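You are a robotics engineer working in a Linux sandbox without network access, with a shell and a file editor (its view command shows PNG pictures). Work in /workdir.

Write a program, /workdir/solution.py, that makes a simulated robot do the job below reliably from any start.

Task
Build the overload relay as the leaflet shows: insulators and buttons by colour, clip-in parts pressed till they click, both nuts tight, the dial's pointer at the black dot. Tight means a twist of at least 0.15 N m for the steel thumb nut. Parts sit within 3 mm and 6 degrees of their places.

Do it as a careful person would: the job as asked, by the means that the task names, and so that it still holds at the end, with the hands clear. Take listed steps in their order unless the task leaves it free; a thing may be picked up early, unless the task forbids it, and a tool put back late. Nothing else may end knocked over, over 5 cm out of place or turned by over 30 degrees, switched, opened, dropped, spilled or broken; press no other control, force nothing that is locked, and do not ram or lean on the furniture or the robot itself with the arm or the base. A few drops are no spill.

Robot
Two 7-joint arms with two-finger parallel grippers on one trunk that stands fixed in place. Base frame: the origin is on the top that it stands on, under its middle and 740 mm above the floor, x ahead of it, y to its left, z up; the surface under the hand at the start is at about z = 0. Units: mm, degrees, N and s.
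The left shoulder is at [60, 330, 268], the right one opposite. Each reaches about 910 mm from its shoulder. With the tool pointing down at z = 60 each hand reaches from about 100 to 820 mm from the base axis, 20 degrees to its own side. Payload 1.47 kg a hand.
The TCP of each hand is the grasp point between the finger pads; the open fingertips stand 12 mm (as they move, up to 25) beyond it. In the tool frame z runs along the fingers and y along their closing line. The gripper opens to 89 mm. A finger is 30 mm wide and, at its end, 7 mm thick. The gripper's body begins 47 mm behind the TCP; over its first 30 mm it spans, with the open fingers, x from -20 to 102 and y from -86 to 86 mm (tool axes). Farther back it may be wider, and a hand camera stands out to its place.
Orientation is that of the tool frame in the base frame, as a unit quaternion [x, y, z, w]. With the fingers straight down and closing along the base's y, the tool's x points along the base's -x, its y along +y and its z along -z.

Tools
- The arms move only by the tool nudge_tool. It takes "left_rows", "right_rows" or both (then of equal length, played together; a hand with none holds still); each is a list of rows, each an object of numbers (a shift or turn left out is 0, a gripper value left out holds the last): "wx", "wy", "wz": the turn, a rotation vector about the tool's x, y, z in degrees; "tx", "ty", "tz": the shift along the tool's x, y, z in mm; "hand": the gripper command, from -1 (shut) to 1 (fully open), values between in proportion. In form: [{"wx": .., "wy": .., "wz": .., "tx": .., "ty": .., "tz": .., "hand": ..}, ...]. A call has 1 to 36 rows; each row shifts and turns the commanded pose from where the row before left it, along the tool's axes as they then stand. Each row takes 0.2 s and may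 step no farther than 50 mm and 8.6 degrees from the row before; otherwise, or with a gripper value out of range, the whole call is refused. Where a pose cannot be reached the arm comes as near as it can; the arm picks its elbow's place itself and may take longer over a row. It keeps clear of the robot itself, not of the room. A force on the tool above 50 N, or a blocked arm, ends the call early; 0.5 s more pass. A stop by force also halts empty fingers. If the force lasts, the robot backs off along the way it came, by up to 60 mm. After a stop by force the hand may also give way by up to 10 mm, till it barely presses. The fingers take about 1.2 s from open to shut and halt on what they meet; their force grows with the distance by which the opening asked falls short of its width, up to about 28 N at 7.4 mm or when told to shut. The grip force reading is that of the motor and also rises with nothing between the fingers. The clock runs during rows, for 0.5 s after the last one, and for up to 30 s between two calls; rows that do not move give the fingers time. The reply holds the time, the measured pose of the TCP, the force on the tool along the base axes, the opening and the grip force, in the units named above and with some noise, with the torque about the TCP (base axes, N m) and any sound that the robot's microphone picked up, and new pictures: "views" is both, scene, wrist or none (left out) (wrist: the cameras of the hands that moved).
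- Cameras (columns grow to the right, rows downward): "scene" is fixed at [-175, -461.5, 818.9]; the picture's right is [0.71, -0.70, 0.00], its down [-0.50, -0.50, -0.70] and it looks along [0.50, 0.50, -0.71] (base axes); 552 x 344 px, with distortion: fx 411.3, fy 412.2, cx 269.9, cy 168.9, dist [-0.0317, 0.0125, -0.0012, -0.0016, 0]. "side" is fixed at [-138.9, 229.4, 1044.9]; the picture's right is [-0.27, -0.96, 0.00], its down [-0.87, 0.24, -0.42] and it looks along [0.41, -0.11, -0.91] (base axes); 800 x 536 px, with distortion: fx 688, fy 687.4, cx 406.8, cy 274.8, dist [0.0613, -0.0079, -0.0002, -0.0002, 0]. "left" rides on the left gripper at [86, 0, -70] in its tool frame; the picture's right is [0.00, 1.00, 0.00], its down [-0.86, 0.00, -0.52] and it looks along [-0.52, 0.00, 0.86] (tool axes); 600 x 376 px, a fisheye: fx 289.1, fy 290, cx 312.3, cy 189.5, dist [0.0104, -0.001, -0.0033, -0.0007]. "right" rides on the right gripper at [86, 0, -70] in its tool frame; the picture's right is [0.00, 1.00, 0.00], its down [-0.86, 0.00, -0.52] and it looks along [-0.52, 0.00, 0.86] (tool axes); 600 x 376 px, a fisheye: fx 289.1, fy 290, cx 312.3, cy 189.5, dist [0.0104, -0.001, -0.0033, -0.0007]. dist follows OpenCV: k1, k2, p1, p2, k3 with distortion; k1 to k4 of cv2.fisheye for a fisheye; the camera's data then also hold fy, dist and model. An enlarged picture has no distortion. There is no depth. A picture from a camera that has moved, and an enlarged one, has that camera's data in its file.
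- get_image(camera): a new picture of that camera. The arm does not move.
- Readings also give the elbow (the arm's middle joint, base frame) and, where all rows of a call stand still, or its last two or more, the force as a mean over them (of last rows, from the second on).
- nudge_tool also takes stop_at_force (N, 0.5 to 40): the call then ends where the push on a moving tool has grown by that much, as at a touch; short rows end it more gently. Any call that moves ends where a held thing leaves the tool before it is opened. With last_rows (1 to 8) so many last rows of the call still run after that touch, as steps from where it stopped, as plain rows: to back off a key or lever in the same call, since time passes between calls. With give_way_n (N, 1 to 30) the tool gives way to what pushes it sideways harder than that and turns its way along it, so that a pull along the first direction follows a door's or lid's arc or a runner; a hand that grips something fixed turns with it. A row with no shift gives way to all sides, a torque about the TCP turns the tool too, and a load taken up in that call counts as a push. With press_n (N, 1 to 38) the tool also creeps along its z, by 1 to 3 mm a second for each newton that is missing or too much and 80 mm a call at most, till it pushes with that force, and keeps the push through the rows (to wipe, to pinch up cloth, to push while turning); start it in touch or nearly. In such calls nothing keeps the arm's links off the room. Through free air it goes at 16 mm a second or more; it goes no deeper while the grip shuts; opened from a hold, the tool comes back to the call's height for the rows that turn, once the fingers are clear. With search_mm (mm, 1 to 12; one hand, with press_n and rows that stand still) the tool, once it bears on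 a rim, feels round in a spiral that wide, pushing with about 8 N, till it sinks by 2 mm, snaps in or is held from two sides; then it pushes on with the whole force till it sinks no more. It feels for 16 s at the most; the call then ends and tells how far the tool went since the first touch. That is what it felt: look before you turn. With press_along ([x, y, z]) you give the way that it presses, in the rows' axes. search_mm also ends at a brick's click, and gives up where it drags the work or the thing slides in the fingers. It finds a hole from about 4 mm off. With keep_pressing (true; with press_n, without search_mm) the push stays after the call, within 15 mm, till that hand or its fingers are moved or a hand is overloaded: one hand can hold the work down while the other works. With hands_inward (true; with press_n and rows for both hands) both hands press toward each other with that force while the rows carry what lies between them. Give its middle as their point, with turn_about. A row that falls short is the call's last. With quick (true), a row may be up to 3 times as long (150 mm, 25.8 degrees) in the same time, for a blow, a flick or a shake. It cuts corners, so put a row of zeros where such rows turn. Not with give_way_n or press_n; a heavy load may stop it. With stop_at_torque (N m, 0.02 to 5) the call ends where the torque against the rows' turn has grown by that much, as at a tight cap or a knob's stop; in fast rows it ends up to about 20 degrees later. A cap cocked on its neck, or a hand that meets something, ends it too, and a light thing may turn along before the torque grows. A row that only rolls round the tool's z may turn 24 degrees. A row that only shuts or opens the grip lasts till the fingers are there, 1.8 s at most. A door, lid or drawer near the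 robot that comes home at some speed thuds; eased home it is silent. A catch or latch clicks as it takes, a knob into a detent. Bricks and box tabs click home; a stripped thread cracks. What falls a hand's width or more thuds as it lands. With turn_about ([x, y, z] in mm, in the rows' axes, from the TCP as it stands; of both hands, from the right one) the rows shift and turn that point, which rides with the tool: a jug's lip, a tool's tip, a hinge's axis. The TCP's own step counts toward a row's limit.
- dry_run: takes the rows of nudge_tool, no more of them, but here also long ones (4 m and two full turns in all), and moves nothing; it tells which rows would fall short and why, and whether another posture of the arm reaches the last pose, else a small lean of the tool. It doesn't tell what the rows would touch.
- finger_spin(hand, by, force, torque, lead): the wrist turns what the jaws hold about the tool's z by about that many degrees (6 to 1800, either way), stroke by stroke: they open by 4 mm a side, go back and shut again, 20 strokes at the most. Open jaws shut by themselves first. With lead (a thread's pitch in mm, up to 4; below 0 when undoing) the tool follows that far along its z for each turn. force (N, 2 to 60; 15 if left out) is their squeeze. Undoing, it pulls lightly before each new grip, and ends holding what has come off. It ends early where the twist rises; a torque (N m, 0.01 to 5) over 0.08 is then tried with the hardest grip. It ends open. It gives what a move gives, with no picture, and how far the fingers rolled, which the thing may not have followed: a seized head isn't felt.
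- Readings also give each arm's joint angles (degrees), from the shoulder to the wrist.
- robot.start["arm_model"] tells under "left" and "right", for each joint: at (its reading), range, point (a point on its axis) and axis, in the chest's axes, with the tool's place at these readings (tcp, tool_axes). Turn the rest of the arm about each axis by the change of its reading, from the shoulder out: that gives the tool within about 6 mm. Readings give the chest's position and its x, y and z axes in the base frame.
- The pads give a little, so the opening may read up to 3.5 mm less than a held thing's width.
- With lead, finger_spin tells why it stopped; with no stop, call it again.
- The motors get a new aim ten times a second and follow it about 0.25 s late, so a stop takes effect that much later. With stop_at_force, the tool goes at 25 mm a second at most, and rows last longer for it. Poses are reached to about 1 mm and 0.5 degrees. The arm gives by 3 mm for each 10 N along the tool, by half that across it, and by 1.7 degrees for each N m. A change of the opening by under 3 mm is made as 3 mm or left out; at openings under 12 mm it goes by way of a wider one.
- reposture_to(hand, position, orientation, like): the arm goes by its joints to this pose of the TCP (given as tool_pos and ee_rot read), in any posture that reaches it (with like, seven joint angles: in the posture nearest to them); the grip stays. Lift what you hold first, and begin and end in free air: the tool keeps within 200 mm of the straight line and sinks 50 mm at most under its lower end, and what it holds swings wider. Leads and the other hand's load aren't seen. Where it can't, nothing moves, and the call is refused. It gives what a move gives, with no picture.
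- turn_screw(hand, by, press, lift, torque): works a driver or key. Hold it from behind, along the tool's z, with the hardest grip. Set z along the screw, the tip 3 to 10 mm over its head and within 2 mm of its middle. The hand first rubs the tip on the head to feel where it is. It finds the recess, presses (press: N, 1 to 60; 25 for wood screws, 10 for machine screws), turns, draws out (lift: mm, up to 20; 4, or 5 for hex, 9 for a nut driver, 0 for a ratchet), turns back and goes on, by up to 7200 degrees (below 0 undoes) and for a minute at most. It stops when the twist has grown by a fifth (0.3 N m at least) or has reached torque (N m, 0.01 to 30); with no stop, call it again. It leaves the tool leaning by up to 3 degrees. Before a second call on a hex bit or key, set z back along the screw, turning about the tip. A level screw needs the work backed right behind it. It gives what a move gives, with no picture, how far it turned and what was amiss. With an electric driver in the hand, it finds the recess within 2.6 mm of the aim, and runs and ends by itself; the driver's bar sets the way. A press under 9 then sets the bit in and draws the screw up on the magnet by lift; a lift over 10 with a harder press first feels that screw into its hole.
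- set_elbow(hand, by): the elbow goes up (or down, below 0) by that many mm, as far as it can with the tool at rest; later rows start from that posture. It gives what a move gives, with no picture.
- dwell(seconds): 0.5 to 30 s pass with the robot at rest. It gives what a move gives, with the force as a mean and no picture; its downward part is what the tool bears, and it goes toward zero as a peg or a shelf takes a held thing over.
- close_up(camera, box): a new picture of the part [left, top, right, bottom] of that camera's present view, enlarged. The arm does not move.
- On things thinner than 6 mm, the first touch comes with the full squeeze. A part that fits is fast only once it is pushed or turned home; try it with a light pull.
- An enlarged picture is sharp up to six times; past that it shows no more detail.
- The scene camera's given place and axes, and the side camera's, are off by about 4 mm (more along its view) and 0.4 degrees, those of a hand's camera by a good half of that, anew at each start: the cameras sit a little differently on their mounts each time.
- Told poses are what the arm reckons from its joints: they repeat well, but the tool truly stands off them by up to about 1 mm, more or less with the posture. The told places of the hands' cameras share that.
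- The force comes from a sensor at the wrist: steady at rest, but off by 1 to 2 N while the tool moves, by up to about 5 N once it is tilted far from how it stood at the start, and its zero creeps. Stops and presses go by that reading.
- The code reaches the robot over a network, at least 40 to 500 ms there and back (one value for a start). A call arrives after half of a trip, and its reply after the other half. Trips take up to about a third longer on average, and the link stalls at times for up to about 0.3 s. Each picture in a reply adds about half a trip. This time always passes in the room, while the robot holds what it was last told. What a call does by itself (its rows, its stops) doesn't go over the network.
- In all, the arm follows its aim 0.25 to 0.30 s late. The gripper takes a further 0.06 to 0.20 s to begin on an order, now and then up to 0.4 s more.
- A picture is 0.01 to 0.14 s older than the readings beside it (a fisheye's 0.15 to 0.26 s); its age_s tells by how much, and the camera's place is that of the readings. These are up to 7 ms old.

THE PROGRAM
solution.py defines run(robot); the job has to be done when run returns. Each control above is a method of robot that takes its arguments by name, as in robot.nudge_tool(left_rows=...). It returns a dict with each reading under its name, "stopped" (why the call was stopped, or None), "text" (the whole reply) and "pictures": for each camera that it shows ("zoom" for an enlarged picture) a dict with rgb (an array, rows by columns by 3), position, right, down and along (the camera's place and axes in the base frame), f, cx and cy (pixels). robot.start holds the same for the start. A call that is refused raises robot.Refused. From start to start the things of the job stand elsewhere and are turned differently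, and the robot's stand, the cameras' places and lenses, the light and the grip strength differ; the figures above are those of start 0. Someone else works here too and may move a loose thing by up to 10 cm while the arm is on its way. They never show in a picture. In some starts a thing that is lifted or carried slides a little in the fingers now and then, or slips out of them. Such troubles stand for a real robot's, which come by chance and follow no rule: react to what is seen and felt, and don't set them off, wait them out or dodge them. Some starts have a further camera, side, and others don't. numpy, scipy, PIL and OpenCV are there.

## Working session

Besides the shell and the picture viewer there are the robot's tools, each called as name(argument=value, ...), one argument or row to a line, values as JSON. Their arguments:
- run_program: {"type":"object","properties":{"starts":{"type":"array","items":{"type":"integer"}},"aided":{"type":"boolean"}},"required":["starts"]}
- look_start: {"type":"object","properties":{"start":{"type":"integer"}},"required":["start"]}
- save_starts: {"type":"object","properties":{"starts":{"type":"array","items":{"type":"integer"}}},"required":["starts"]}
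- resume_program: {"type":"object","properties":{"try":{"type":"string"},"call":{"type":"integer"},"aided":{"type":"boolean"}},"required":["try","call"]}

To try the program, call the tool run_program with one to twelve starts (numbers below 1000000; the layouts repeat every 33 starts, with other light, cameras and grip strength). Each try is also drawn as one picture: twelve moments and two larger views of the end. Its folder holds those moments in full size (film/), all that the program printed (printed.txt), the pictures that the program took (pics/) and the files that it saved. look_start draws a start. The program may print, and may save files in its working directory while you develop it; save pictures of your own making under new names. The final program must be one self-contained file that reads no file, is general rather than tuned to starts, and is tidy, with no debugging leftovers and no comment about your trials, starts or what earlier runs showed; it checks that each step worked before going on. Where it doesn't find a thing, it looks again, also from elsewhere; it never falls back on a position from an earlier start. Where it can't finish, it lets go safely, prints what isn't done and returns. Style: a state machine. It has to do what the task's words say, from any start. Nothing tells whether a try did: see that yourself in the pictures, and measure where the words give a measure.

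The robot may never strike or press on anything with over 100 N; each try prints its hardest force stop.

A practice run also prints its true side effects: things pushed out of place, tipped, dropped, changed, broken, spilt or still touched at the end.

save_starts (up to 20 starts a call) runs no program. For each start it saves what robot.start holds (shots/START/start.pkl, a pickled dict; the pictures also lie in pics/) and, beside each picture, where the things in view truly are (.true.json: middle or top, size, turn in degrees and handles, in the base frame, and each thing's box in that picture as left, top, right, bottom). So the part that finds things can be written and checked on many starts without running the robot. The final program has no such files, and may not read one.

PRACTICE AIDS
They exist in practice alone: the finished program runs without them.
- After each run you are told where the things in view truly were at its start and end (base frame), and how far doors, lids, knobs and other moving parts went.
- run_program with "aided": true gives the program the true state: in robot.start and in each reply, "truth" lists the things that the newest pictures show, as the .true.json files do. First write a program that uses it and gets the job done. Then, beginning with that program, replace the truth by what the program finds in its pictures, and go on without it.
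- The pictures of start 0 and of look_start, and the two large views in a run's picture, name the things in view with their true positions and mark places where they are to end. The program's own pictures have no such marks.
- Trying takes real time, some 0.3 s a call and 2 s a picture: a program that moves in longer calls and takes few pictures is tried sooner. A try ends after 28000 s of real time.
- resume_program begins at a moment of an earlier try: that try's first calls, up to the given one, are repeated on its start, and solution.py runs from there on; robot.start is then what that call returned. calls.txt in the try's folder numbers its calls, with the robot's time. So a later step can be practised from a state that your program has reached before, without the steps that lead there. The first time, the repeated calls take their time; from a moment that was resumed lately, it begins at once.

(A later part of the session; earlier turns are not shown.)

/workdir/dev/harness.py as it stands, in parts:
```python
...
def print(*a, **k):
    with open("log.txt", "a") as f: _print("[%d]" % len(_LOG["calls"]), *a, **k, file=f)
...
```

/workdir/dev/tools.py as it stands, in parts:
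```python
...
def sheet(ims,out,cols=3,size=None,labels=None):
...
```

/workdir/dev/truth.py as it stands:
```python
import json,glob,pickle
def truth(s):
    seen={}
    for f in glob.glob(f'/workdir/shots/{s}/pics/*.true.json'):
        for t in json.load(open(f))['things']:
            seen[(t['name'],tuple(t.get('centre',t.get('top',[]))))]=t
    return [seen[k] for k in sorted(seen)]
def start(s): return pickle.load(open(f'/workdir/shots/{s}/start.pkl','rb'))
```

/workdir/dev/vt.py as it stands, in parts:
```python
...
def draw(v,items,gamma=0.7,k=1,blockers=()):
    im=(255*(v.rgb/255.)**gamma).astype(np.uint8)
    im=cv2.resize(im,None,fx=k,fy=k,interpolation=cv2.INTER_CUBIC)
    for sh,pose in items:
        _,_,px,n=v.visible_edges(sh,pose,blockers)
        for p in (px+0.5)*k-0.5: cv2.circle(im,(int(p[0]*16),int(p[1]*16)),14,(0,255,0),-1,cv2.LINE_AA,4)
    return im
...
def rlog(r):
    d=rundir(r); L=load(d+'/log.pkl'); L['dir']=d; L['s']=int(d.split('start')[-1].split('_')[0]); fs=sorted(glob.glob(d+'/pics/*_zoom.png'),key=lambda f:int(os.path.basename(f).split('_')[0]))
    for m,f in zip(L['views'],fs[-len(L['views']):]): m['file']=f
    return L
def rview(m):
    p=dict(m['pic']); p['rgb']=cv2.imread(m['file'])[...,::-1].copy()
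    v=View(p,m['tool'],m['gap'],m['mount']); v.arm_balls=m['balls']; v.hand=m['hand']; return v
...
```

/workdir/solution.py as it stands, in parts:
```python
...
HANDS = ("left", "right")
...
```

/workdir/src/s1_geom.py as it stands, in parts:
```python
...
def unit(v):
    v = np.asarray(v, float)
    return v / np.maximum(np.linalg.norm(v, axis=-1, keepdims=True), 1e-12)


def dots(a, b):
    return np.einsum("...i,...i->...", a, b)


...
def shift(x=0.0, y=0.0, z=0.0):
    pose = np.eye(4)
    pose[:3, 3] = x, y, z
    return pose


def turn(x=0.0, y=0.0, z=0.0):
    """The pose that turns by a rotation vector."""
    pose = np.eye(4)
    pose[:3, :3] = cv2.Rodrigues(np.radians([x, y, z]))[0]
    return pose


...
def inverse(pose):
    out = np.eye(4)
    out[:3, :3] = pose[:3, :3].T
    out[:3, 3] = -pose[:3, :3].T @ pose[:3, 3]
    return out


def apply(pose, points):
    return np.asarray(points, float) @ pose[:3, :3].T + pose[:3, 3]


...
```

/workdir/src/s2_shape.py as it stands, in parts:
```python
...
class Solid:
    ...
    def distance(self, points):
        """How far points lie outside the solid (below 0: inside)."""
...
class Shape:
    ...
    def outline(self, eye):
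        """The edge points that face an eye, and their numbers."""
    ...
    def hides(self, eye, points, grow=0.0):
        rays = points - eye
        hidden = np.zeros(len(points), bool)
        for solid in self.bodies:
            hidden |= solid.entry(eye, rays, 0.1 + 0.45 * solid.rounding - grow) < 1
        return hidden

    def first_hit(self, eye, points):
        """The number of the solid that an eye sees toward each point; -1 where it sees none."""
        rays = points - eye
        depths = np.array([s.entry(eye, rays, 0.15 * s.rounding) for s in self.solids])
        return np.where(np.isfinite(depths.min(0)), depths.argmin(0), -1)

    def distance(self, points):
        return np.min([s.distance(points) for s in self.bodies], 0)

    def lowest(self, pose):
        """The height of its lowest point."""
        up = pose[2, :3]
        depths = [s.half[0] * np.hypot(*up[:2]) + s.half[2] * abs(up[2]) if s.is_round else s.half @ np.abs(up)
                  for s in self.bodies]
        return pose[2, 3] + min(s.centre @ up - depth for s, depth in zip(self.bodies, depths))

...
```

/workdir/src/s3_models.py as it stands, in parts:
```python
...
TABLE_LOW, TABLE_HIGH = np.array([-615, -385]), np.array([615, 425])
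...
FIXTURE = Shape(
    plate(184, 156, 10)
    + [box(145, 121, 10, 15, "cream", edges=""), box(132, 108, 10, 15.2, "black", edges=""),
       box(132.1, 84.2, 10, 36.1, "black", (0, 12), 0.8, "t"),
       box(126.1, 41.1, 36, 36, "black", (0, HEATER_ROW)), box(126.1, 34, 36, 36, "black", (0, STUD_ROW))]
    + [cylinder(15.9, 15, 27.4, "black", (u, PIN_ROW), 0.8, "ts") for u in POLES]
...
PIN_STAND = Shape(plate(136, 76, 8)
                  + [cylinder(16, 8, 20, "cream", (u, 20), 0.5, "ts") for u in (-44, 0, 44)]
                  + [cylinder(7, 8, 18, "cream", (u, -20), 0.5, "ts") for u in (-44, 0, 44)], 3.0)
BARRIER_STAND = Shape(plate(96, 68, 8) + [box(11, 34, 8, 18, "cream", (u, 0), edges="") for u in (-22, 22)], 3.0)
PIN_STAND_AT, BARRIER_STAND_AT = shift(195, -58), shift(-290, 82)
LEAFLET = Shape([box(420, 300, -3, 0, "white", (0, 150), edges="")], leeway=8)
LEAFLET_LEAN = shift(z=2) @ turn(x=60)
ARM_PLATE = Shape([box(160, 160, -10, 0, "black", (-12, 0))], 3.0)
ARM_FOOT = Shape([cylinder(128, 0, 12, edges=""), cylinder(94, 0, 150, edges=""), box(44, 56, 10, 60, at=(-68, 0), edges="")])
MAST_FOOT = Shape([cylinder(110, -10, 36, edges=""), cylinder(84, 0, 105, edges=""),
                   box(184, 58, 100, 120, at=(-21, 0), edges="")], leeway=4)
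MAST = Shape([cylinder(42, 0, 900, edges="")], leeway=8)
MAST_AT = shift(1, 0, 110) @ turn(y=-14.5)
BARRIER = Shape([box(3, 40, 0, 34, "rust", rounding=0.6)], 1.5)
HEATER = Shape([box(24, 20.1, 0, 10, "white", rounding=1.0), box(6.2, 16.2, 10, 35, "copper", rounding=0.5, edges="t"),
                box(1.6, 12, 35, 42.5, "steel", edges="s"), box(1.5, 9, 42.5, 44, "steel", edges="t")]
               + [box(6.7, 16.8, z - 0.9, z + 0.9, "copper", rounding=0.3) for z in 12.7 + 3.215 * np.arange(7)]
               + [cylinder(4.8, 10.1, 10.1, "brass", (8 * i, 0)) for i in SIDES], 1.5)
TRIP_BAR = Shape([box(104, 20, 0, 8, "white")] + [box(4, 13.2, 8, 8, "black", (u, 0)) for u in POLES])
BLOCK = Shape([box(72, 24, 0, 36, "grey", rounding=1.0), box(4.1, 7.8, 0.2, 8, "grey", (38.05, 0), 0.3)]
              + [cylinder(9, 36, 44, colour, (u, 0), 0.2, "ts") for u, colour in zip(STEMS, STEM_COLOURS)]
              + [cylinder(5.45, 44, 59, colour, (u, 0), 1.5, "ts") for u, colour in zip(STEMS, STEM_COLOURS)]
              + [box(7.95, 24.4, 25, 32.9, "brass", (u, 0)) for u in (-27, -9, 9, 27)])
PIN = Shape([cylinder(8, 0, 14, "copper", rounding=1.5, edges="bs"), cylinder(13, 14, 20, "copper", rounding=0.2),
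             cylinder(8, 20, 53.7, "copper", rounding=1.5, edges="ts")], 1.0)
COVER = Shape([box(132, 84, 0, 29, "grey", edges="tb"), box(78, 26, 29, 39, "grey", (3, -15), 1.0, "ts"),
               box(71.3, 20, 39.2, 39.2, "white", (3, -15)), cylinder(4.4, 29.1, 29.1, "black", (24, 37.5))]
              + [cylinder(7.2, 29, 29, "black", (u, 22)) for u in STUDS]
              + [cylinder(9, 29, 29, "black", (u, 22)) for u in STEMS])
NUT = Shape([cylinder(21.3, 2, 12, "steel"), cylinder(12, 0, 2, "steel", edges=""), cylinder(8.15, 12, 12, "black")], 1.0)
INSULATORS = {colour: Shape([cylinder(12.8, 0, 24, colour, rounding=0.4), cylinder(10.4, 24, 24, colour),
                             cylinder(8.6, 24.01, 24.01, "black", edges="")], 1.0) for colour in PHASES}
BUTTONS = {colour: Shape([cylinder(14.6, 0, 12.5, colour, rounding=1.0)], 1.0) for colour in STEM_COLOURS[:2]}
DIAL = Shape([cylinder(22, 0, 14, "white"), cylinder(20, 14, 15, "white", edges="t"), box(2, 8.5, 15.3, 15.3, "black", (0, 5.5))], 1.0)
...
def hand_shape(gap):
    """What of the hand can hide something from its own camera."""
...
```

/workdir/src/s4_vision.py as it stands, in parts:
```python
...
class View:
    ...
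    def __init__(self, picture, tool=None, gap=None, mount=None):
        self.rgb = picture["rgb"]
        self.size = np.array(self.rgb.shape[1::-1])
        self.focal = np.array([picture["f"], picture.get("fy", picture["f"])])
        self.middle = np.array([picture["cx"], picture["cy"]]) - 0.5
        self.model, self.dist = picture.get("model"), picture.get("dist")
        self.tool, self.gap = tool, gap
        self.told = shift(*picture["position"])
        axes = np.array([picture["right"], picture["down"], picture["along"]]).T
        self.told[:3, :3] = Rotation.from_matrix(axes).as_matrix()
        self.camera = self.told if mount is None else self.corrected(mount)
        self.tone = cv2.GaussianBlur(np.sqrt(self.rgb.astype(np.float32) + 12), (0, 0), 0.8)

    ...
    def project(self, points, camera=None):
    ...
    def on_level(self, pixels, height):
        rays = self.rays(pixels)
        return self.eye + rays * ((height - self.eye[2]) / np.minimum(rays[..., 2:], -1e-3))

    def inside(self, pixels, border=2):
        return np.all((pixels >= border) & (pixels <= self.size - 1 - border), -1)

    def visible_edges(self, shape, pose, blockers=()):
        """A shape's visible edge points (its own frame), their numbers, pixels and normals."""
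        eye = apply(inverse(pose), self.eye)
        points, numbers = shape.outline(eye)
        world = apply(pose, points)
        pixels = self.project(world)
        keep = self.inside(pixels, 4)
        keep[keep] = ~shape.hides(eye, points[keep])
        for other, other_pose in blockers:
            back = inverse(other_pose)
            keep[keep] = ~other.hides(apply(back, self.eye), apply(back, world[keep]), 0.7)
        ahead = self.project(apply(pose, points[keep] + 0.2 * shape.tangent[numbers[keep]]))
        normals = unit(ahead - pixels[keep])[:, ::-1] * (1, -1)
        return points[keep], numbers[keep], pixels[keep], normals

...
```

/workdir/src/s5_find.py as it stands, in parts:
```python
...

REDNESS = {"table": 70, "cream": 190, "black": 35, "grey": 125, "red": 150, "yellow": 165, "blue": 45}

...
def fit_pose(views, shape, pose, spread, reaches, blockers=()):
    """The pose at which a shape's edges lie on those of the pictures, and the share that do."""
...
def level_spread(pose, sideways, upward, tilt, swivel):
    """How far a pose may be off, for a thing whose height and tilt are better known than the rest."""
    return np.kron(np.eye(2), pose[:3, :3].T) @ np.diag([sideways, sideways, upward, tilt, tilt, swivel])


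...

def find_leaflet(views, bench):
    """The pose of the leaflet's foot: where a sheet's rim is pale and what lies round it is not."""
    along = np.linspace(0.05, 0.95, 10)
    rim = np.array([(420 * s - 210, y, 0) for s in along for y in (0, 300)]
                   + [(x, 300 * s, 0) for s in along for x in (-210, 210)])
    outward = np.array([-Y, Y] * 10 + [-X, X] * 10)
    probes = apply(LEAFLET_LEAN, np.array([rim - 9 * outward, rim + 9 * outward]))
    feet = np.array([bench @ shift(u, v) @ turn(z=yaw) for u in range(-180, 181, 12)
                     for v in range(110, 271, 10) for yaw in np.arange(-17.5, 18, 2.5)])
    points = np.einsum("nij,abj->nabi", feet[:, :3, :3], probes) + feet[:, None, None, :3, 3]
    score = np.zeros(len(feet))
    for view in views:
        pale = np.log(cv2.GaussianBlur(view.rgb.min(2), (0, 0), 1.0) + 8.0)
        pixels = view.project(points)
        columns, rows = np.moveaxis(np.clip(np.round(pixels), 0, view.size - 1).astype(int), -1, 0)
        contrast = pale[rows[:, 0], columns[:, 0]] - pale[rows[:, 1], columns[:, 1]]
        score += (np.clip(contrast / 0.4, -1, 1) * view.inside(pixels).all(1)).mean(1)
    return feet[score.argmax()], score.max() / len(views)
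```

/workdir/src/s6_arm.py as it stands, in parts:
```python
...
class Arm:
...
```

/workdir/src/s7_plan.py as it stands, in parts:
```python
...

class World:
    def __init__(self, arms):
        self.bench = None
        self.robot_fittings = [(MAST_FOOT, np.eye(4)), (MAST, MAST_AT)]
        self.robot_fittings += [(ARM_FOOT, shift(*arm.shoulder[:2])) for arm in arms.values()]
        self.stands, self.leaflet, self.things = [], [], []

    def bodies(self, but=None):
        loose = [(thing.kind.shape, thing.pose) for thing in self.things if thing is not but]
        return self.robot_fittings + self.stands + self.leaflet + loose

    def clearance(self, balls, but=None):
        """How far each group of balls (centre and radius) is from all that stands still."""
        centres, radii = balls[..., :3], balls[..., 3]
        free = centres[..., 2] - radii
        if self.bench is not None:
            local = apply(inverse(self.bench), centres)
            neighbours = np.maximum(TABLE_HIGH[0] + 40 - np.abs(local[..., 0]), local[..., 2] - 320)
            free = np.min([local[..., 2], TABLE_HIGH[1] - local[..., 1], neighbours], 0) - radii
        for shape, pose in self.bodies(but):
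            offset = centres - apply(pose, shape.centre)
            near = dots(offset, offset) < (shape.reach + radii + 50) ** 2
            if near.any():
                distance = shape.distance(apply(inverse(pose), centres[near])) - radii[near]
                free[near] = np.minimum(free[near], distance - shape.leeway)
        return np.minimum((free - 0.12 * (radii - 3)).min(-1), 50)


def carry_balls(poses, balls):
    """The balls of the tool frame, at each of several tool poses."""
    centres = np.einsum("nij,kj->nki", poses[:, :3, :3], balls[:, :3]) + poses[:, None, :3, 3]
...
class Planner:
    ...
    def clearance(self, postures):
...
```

```bash
cd /workdir && git init -q 2>/dev/null; mv src/s9_scout.py src/sa_scout.py; cat > src/s9_sight.py <<'EOF'
# ---------------------------------------------------------------------------------------
# Finding loose parts: edges that nothing known explains are matched with the parts' outlines
# ---------------------------------------------------------------------------------------

COARSE = 4
BEARINGS = 12


def tints(rgb, white):
    """For each colour name: which pixels could be of it."""
    red, green, blue = np.moveaxis(np.log((rgb + 4.0) / white), -1, 0)
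    warm, cold = red - green, blue - green
    plain = (np.abs(warm) < 0.3) & (np.abs(cold) < 0.3)
    golden = (cold < -0.45) & (warm < 0.45)
    return {"red": (warm > 0.55) & (cold > -0.45), "rust": (warm > 0.5) & (cold > -0.45),
            "copper": (warm > 0.2) & (cold < -0.12), "blue": (cold > 0.33) & (warm < -0.33),
            "yellow": golden, "brass": golden, "white": plain, "grey": plain, "steel": plain}


def pixel_grid(view, stride):
    return np.stack(np.meshgrid(*[np.arange(stride // 2, n, stride) for n in view.size]), -1)


def behind_arms(view, rays, depths):
    """Which rays meet an arm before they are that many times as long."""
    offsets = view.arm_balls[:, :3] - view.eye
    along = np.clip(rays @ offsets.T / dots(rays, rays)[:, None], 0, depths[:, None])
    square = dots(offsets, offsets) - 2 * along * (rays @ offsets.T) + along ** 2 * dots(rays, rays)[:, None]
    return (square < (view.arm_balls[:, 3] + 8) ** 2).any(1)


def colour_share(view, shape, pose, blockers=()):
    """The share of a shape's picture that has the colour it should have, over its colours."""
    corners = view.project(apply(pose, shape.corners))
    pixels = np.stack(np.meshgrid(*np.linspace(corners.min(0), corners.max(0), 40).T), -1).reshape(-1, 2)
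    pixels = pixels[view.inside(pixels)]
    points = view.eye + unit(view.rays(pixels)) * np.linalg.norm(apply(pose, shape.centre) - view.eye)
    hit = shape.first_hit(apply(inverse(pose), view.eye), apply(inverse(pose), points))
    for other, other_pose in blockers:
        hit[other.hides(apply(inverse(other_pose), view.eye), apply(inverse(other_pose), points), 0.7)] = -1
    names = np.array([s.colour for s in shape.solids] + [""])[hit]
    columns, rows = np.round(pixels).astype(int).T
    shares = [(fits[names == name].mean(), np.sqrt(np.sum(names == name)))
              for name, fits in tints(view.tone[rows, columns] ** 2 - 12, view.white).items() if name in names]
    return np.average([s for s, _ in shares], weights=[w for _, w in shares]) if shares else 0.0


class Search:
    """The search of one picture for loose parts."""

    def __init__(self, view, world, known):
        self.view, self.world = view, world
        self.bodies = world.fittings() + [(thing.kind.shape, thing.pose) for thing in known]
        self.bodies.append((hand_shape(view.gap), view.tool))
        smooth = cv2.GaussianBlur(view.tone, (0, 0), 0.7)
        across, down = (cv2.Sobel(smooth, cv2.CV_32F, *order, scale=125) for order in ((1, 0), (0, 1)))
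        strength = np.hypot(across, down)
        least = max(85.0, 3.5 * float(np.median(strength.max(2))))
        edges = cv2.Canny(across.astype(np.int16), down.astype(np.int16), least, 2 * least, L2gradient=True) > 0
        bearing = np.arctan2(2 * dots(across, down), dots(across, across) - dots(down, down))
        self.nearness = np.array([
            cv2.distanceTransform(np.uint8(~(edges & (np.cos(bearing - 2 * np.pi * k / BEARINGS) > 0.72))), cv2.DIST_L2, 3)
            for k in range(BEARINGS)])
        self.tints = tints(smooth ** 2 - 12, view.white)
        self.unexplained = edges & self.bare()

    def bare(self):
        """The pixels that should show the bare table, or the bare top of a plate."""
        view, bench = self.view, self.world.bench
        pixels = pixel_grid(view, COARSE)
        rays = view.rays(pixels.reshape(-1, 2))
        depth = (bench[2, 3] - view.eye[2]) / np.minimum(rays[:, 2], -1e-3)
        spots = apply(inverse(bench), view.eye + rays * depth[:, None])[:, :2]
        ground = np.all((spots > TABLE_LOW) & (spots < TABLE_HIGH), 1).astype(int)
        plates = [shape.solids[0] for shape, _ in self.world.plates()]
        for shape, pose in in_sight(view, self.bodies):
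            eye, local = apply(inverse(pose), view.eye), rays @ pose[:3, :3]
            for solid in shape.solids:
                entry = solid.entry(eye, local, -shape.leeway)
                nearer = entry < depth
                depth[nearer] = entry[nearer]
                on_top = eye[2] + local[nearer, 2] * entry[nearer] > solid.centre[2] + solid.half[2] - 0.1
                ground[nearer] = 2 * on_top * (solid in plates)
        ground[behind_arms(view, rays, depth)] = 0
        bare = sum(cv2.erode(np.uint8(ground.reshape(pixels.shape[:2]) == k), np.ones((3, 3))) for k in (1, 2))
        return cv2.resize(bare, tuple(view.size), interpolation=cv2.INTER_NEAREST) > 0

    def things(self, kinds):
        """All parts of these kinds that the picture shows, beyond those that are known."""
        view, level = self.view, self.world.bench[2, 3] + 10
        scale = view.focal[0] / np.linalg.norm(view.on_level(view.middle, level) - view.eye)
        disc = cv2.getStructuringElement(cv2.MORPH_ELLIPSE, (2 * int(2.5 * scale) + 1,) * 2)
        found = []
        while self.unexplained.any():
            _, labels = cv2.connectedComponents(cv2.dilate(np.uint8(self.unexplained), disc))
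            sizes = np.bincount(labels[self.unexplained])
            if sizes.max() < 14 * scale:
                break
            patch = labels == sizes.argmax()
            thing = self.explain(patch, scale, kinds)
            if thing is not None:
                found.append(thing)
                self.bodies.append((thing.kind.shape, thing.pose))
                covered = np.zeros(patch.shape, np.uint8)
                hull = cv2.convexHull(np.int32(view.project(apply(thing.pose, thing.kind.shape.point))))
                covered = cv2.dilate(cv2.fillConvexPoly(covered, hull, 1), disc) > 0
                patch = covered if (covered & self.unexplained).sum() > 5 * scale else patch
            self.unexplained &= ~patch
        return found

    def explain(self, patch, scale, kinds):
        """The part that accounts best for a patch of the picture, if any does."""
        view = self.view
        pixels = np.argwhere(patch)[:, ::-1]
        low, high = pixels.min(0), pixels.max(0)
        extent = np.linalg.norm(high - low) / scale
        spot = view.on_level((low + high) / 2, self.world.bench[2, 3] + 10)
        blockers = in_front(view, self.bodies, spot, extent / 2 + 30)
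        guesses = []
        for kind in kinds:
            if extent > 0.8 * kind.shape.reach and np.sum(self.tints[kind.tint] & patch) > 15 * scale ** 2:
                for level, attitudes in itertools.product(self.world.levels(spot, extent / 2 + 8), kind.attitudes):
                    tried = [self.slide(kind.shape, attitude, level, low, high, scale) for attitude in attitudes]
                    guesses += [(*guess, kind, level) for guess in sorted(tried, key=lambda guess: -guess[0])[:2]]
        best = None
        for _, pose, kind, level in sorted(guesses, key=lambda guess: -guess[0])[:8]:
            pose, share = fit_pose([view], kind.shape, pose, level_spread(pose, 3, 0.7, 1, 8), (2.5, 1.5, 1.0), blockers)
            colour = colour_share(view, kind.shape, pose, blockers)
            thing = Thing(kind, pose, share * min(colour / 0.6, 1))
            thing.debug = (_, share, colour)
            supported = np.any(np.abs(self.world.levels(thing.centre, 3) - level) < 1)
            free = all(shape.distance(apply(inverse(at), thing.centre)) > 1 for shape, at in blockers)
            if supported and free and thing.merit > 0.5 and (best is None or thing.weight > best.weight):
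                best = thing
        return best

    def slide(self, shape, attitude, level, low, high, scale):
        """Where on a patch a shape's outline meets the most edges, and how well it does."""
        view = self.view
        pose = shift(z=level - shape.lowest(attitude)) @ attitude
        height = apply(pose, shape.centre)[2]
        middle = (low + high) // 2
        pose = shift(*(view.on_level(middle, height) - apply(pose, shape.centre))) @ pose
        _, _, pixels, normals = view.visible_edges(shape, pose, most=120)
        if len(pixels) < 10:
            return 0.0, pose
        stride = max(int(scale * (0.7 + shape.reach / 40)), 1)
        room = np.abs((high - low) / 2 - 0.6 * shape.reach * scale) + (0.3 * shape.reach + 2) * scale
        moves = np.stack(np.meshgrid(*[np.arange(-r, r + 1, stride) for r in room.astype(int)]), -1).reshape(-1, 2)
        columns, rows = np.clip(np.round(pixels).astype(int)[:, None] + moves, 0, view.size - 1).T
        bearings = np.round(np.arctan2(normals[:, 1], normals[:, 0]) * BEARINGS / np.pi).astype(int) % BEARINGS
        scores = np.maximum(1 - self.nearness[bearings, rows, columns] / (2.5 * stride), 0).mean(1)
        move = view.on_level(middle + moves[scores.argmax()], height) - view.on_level(middle, height)
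        return (scores.max() - 0.2) * shape.reach ** 0.25, shift(*move) @ pose


def in_front(view, bodies, point, radius):
    """Those bodies that may hide something within a radius of a point."""
    ray = point - view.eye
    offsets = np.array([apply(pose, shape.centre) for shape, pose in bodies]) - view.eye
    aside = np.linalg.norm(offsets - np.clip(offsets @ ray / (ray @ ray), 0, 1)[:, None] * ray, axis=1)
    return [body for body, distance in zip(bodies, aside) if distance < body[0].reach + radius]


def in_sight(view, bodies):
    """Those bodies that may show in a picture."""
    cone = np.arctan(np.linalg.norm(view.size / 2 / view.focal))
    local = apply(inverse(view.camera), [apply(pose, shape.centre) for shape, pose in bodies])
    aside = np.hypot(local[:, 0], local[:, 1]) * np.cos(cone) - local[:, 2] * np.sin(cone)
    return [body for body, distance in zip(bodies, aside) if distance < body[0].reach]


EOF
cat > src/s3_parts.py <<'EOF'
# ---------------------------------------------------------------------------------------
# The kinds of parts: how they lie, how they are taken and where they go
# ---------------------------------------------------------------------------------------

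def spun(attitude, period, pitch=12):
    return [turn(z=angle) @ attitude for angle in np.arange(0, max(period, 1), pitch)]


UPRIGHT = np.eye(4)


class Kind:
    def __init__(self, name, shape, tint, count, attitudes):
        self.name, self.shape, self.tint, self.count, self.attitudes = name, shape, tint, count, attitudes


class Thing:
    def __init__(self, kind, pose, merit):
        self.kind, self.pose, self.merit = kind, pose, merit

    @property
    def name(self):
        return self.kind.name

    @property
    def centre(self):
        return apply(self.pose, self.kind.shape.centre)

    @property
    def weight(self):
        return (self.merit - 0.3) * self.kind.shape.reach ** 0.3


KINDS = ([Kind("barrier", BARRIER, "rust", 2, [spun(UPRIGHT, 180), spun(turn(y=90), 180)]),
          Kind("heater", HEATER, "copper", 3, [spun(UPRIGHT, 180), spun(turn(x=95), 360)]),
          Kind("trip bar", TRIP_BAR, "white", 1, [spun(UPRIGHT, 180, 6)]),
          Kind("contact block", BLOCK, "red", 1, [spun(attitude, 360, 8) for attitude in (UPRIGHT, turn(x=90), turn(x=-90))]),
          Kind("copper pin", PIN, "copper", 3, [[UPRIGHT], spun(turn(x=93), 360)])]
         + [Kind(f"{colour} insulator", shape, colour, 1, [[UPRIGHT], spun(turn(x=90), 180, 15)]) for colour, shape in INSULATORS.items()]
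         + [Kind("cover", COVER, "grey", 1, [spun(UPRIGHT, 360, 6)]),
            Kind("thumb nut", NUT, "steel", 2, [[UPRIGHT]])]
         + [Kind(f"{colour} button", shape, colour, 1, [[UPRIGHT]]) for colour, shape in BUTTONS.items()]
         + [Kind("dial", DIAL, "white", 1, [spun(UPRIGHT, 360, 15)])])


EOF
python - <<'EOF'
p='/workdir/src/s4_vision.py'; s=open(p).read()
s=s.replace('''    def visible_edges(self, shape, pose, blockers=()):''','''    def visible_edges(self, shape, pose, blockers=(), most=2000):''')
s=s.replace('''        points, numbers = shape.outline(eye)
''','''        points, numbers = (rows[::len(rows) // most + 1] for rows in shape.outline(eye))
''')
s=s.replace('''        self.tool, self.gap = tool, gap
''','''        self.tool, self.gap = tool, gap
        self.white = self.arm_balls = None
''')
open(p,'w').write(s)
p='/workdir/src/s7_plan.py'; s=open(p).read()
a=s.index('class World'); b=s.index('    def clearance(self, balls')
s=s[:a]+'''class World:
    def __init__(self, arms):
        self.bench = None
        feet = [shift(*arm.shoulder[:2]) for arm in arms.values()]
        self.robot_plates = [(ARM_PLATE, foot) for foot in feet]
        self.robot_posts = [(MAST_FOOT, np.eye(4)), (MAST, MAST_AT)] + [(ARM_FOOT, foot) for foot in feet]
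        self.stands, self.leaflet, self.things = [], [], []

    def plates(self):
        return self.stands + self.robot_plates

    def fittings(self):
        return self.plates() + self.robot_posts + self.leaflet

    def bodies(self, but=None):
        return self.fittings() + [(thing.kind.shape, thing.pose) for thing in self.things if thing is not but]

    def levels(self, point, radius):
        """The heights at which something may rest within a radius of a point."""
        levels = [self.bench[2, 3]]
        for shape, pose in self.stands:
            plate = shape.solids[0]
            outside = np.max(np.abs(apply(inverse(pose), point)[:2]) - plate.half[:2])
            if outside < -radius:
                return np.array([pose[2, 3] + 2 * plate.half[2]])
            if outside < radius:
                levels.append(pose[2, 3] + 2 * plate.half[2])
        return np.array(levels)

'''+s[b:]
open(p,'w').write(s)
p='/workdir/src/s5_find.py'; s=open(p).read()
s=s.replace('''def find_leaflet(''','''def white_of(views, poses):
    """The colour that white has in a camera's pictures, from the fixture's cream plate."""
    rim = [(u, v, 10) for u in (-82, 82) for v in range(-50, 51, 10)] + [(u, -69, 10) for u in range(-70, 71, 10)]
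    pixels = [np.clip(view.project(apply(pose, rim)), 0, view.size - 1).astype(int) for view, pose in zip(views, poses)]
    colours = np.concatenate([view.rgb[at[:, 1], at[:, 0]] for view, at in zip(views, pixels)]) + 1.0
    return np.median(colours / colours[:, 1:2], 0) / CREAM


def find_leaflet(''')
s=s.replace('REDNESS = ','CREAM = (1.03, 1.0, 0.87)\nREDNESS = ')
open(p,'w').write(s)
EOF
cd dev && cat > t11.py <<'EOF'
from t7 import *
import sys,time
def setup(L):
    W=World({h:Arm(h,L['start']) for h in HANDS}); B=W.bench=L['bench']
    W.stands=[(FIXTURE,B),(PIN_STAND,B@PIN_STAND_AT),(BARRIER_STAND,B@BARRIER_STAND_AT)]
    foot=L['leaflet'][0]@inverse(LEAFLET_LEAN)
    W.leaflet=[(LEAFLET, side @ LEAFLET_LEAN) for side in (foot, foot @ shift(y=300) @ turn(z=180))]
    white={}
    for h in HANDS:
        vs=[rview(dict(m,mount=L['mounts'][h])) for m in L['views'] if m['by']=='calibrate' and m['hand']==h]; white[h]=white_of(vs,[B]*len(vs))
    return W,white
if __name__=='__main__':
  bad=[];lab=[]
  for d in sorted(sum((glob.glob('/workdir/runs/'+a) for a in sys.argv[1:]),[])):
    L=rlog(d)
    if not any(m['by']=='survey' for m in L['views']): continue
    W,white=setup(L); T=truth(L['s']%33); t0=time.time(); hit={}; extra=[]; ims=[]
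    for m in L['views']:
        if m['by']!='survey': continue
        v=rview(m); v.white=white[m['hand']]
        S=Search(v,W,[]); un=S.unexplained.copy(); found=S.things(KINDS)
        im=draw(v,[(t.kind.shape,t.pose) for t in found]); im0=im.copy(); im[un]=(255,0,255); ims.append(im)
        for t in found:
            k=[i for i,q in enumerate(T) if t.name in q['name'] and np.linalg.norm((t.centre-q['centre'])[:2])<4]
            if k: hit.setdefault(k[0],[]).append(round(float(t.merit),2))
            else:
                extra.append((t.name,t.centre.round().astype(int).tolist(),round(float(t.merit),2)))
                if 'button' not in t.name and 'dial' not in t.name or t.merit<.6:
                    c=v.project(t.centre); bad.append(cv2.resize(cv2.getRectSubPix(im0,(100,100),tuple(map(float,c))),(300,300))); lab.append('%d %s %.2f'%(L['s'],t.name,t.merit))
    print(L['s'],'%.0fs'%(time.time()-t0),'MISS',[(q['name'],q['centre']) for i,q in enumerate(T) if i not in hit],'LOW',[(T[i]['name'],max(h)) for i,h in hit.items() if max(h)<.65],'\n   EXTRA',sorted(extra))
  sheet(ims,'/tmp/b.png',4,480)
  if bad: sheet(bad[:30],'/tmp/a.png',6,None,lab)
EOF
python t11.py 007* 009_start12 009_start17
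```

```text
1 75s MISS [('blue insulator', [121.0, -154.0, 5.0]), ('red insulator', [120.0, -226.0, 5.0])] LOW [] 
   EXTRA [('blue button', [122, -154, 1], 0.51), ('blue button', [172, -236, 1], 0.9), ('cover', [481, -420, 14], 0.82), ('cover', [564, 106, 14], 0.51), ('dial', [289, -459, 2], 0.75), ('dial', [289, -456, 2], 0.77), ('dial', [365, -352, 2], 0.6), ('heater', [168, 62, 4], 0.87), ('red button', [432, -48, 1], 1.0), ('red button', [432, -47, 1], 0.9), ('thumb nut', [120, -155, 0], 0.52), ('thumb nut', [126, -243, 0], 0.51), ('trip bar', [131, -341, -2], 0.56), ('trip bar', [281, -160, 8], 0.6), ('trip bar', [287, -251, 7], 0.54), ('trip bar', [290, -237, 7], 0.57), ('trip bar', [379, -63, 9], 0.57), ('trip bar', [426, 99, -2], 0.54), ('trip bar', [441, 75, -2], 0.54), ('trip bar', [514, -230, -2], 0.6)]
12 61s MISS [('bimetal heater', [321.0, 226.0, 8.0]), ('grey contact block', [49.0, 201.0, 11.0])] LOW [('blue insulator', 0.51), ('red insulator', 0.62), ('steel thumb nut', 0.62)] 
   EXTRA [('blue button', [223, -184, 5], 0.54), ('blue button', [226, -181, 5], 0.85), ('blue button', [229, -178, 5], 0.76), ('blue insulator', [249, 31, 11], 0.64), ('blue insulator', [263, 27, 11], 0.66), ('contact block', [43, 201, 11], 0.82), ('copper pin', [306, 225, 5], 0.68), ('copper pin', [307, 217, 5], 0.55), ('cover', [353, -105, 19], 0.78), ('cover', [356, -113, 18], 0.65), ('cover', [359, -100, 18], 0.8), ('dial', [179, -292, 6], 1.0), ('dial', [209, -225, 6], 0.85), ('dial', [307, -320, 6], 0.68), ('dial', [308, -318, 6], 0.76), ('heater', [169, 186, 8], 0.89), ('red button', [239, -71, 13], 0.57), ('red button', [525, -136, 5], 1.0), ('red button', [530, -136, 5], 1.0), ('thumb nut', [203, -232, 5], 0.69), ('thumb nut', [235, -31, 12], 0.55), ('trip bar', [13, -272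, 3], 0.82), ('trip bar', [297, 205, 12], 0.57), ('trip bar', [517, -78, 3], 0.72), ('trip bar', [528, 479, 3], 0.85), ('trip bar', [567, 324, 3], 0.52), ('yellow insulator', [260, -159, 5], 0.92), ('yellow insulator', [266, -153, 5], 1.0)]
17 95s MISS [('blue insulator', [170.0, -130.0, 5.0])] LOW [('yellow insulator', 0.64), ('steel thumb nut', 0.59), ('red insulator', 0.59)] 
   EXTRA [('blue button', [509, -347, -2], 0.82), ('blue insulator', [511, -346, 4], 0.54), ('copper pin', [297, -283, 6], 0.6), ('dial', [243, -431, 0], 0.69), ('dial', [272, -365, -1], 0.6), ('dial', [368, -380, -1], 0.59), ('dial', [439, -246, 0], 0.67), ('heater', [226, 341, 1], 0.54), ('red button', [147, -249, -2], 0.51), ('red button', [399, -496, -2], 1.0), ('red button', [399, -494, -2], 1.0), ('thumb nut', [239, 336, -2], 0.54), ('thumb nut', [343, 285, 6], 0.77), ('thumb nut', [387, -283, -2], 0.69), ('trip bar', [130, -316, -4], 0.64), ('trip bar', [132, -341, -4], 0.57), ('trip bar', [322, -235, 3], 0.58)]
```

```bash
cd /workdir && ls && ls src dev runs && wc -l src/*.py && cat mk.sh
```

```text
__pycache__
dev
mk.sh
pics
runs
shots
solution.py
src
start0
dev:
base.py
cal0.pkl
cal1.pkl
e1.py
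e2.py
e3.py
e4.py
e5.py
harness.py
t1.py
t10.py
t11.py
t2.py
t3.py
t4.py
t5.py
t6.py
t7.py
t8.py
t9.py
tools.py
tri.py
truth.py
vt.py

runs:
003_start1
004_start0
005_start0
006_start1
007_start1
008_start20
008_start23
008_start3
008_start4
009_start0
009_start11
009_start12
009_start14
009_start17
009_start23
009_start27
009_start30
009_start5
009_start6
009_start8
009_start9
010_start9

src:
s1_geom.py
s2_shape.py
s3_models.py
s3_parts.py
s4_vision.py
s5_find.py
s6_arm.py
s7_plan.py
s8_rig.py
s9_sight.py
sa_scout.py
   85 src/s1_geom.py
  141 src/s2_shape.py
   99 src/s3_models.py
   45 src/s3_parts.py
  121 src/s4_vision.py
  136 src/s5_find.py
   81 src/s6_arm.py
  191 src/s7_plan.py
  155 src/s8_rig.py
  172 src/s9_sight.py
   90 src/sa_scout.py
 1316 total
#!/bin/sh
# dev build: sh mk.sh [extra files]
cat src/s*.py "$@" dev/harness.py > solution.py && python -m py_compile solution.py
```

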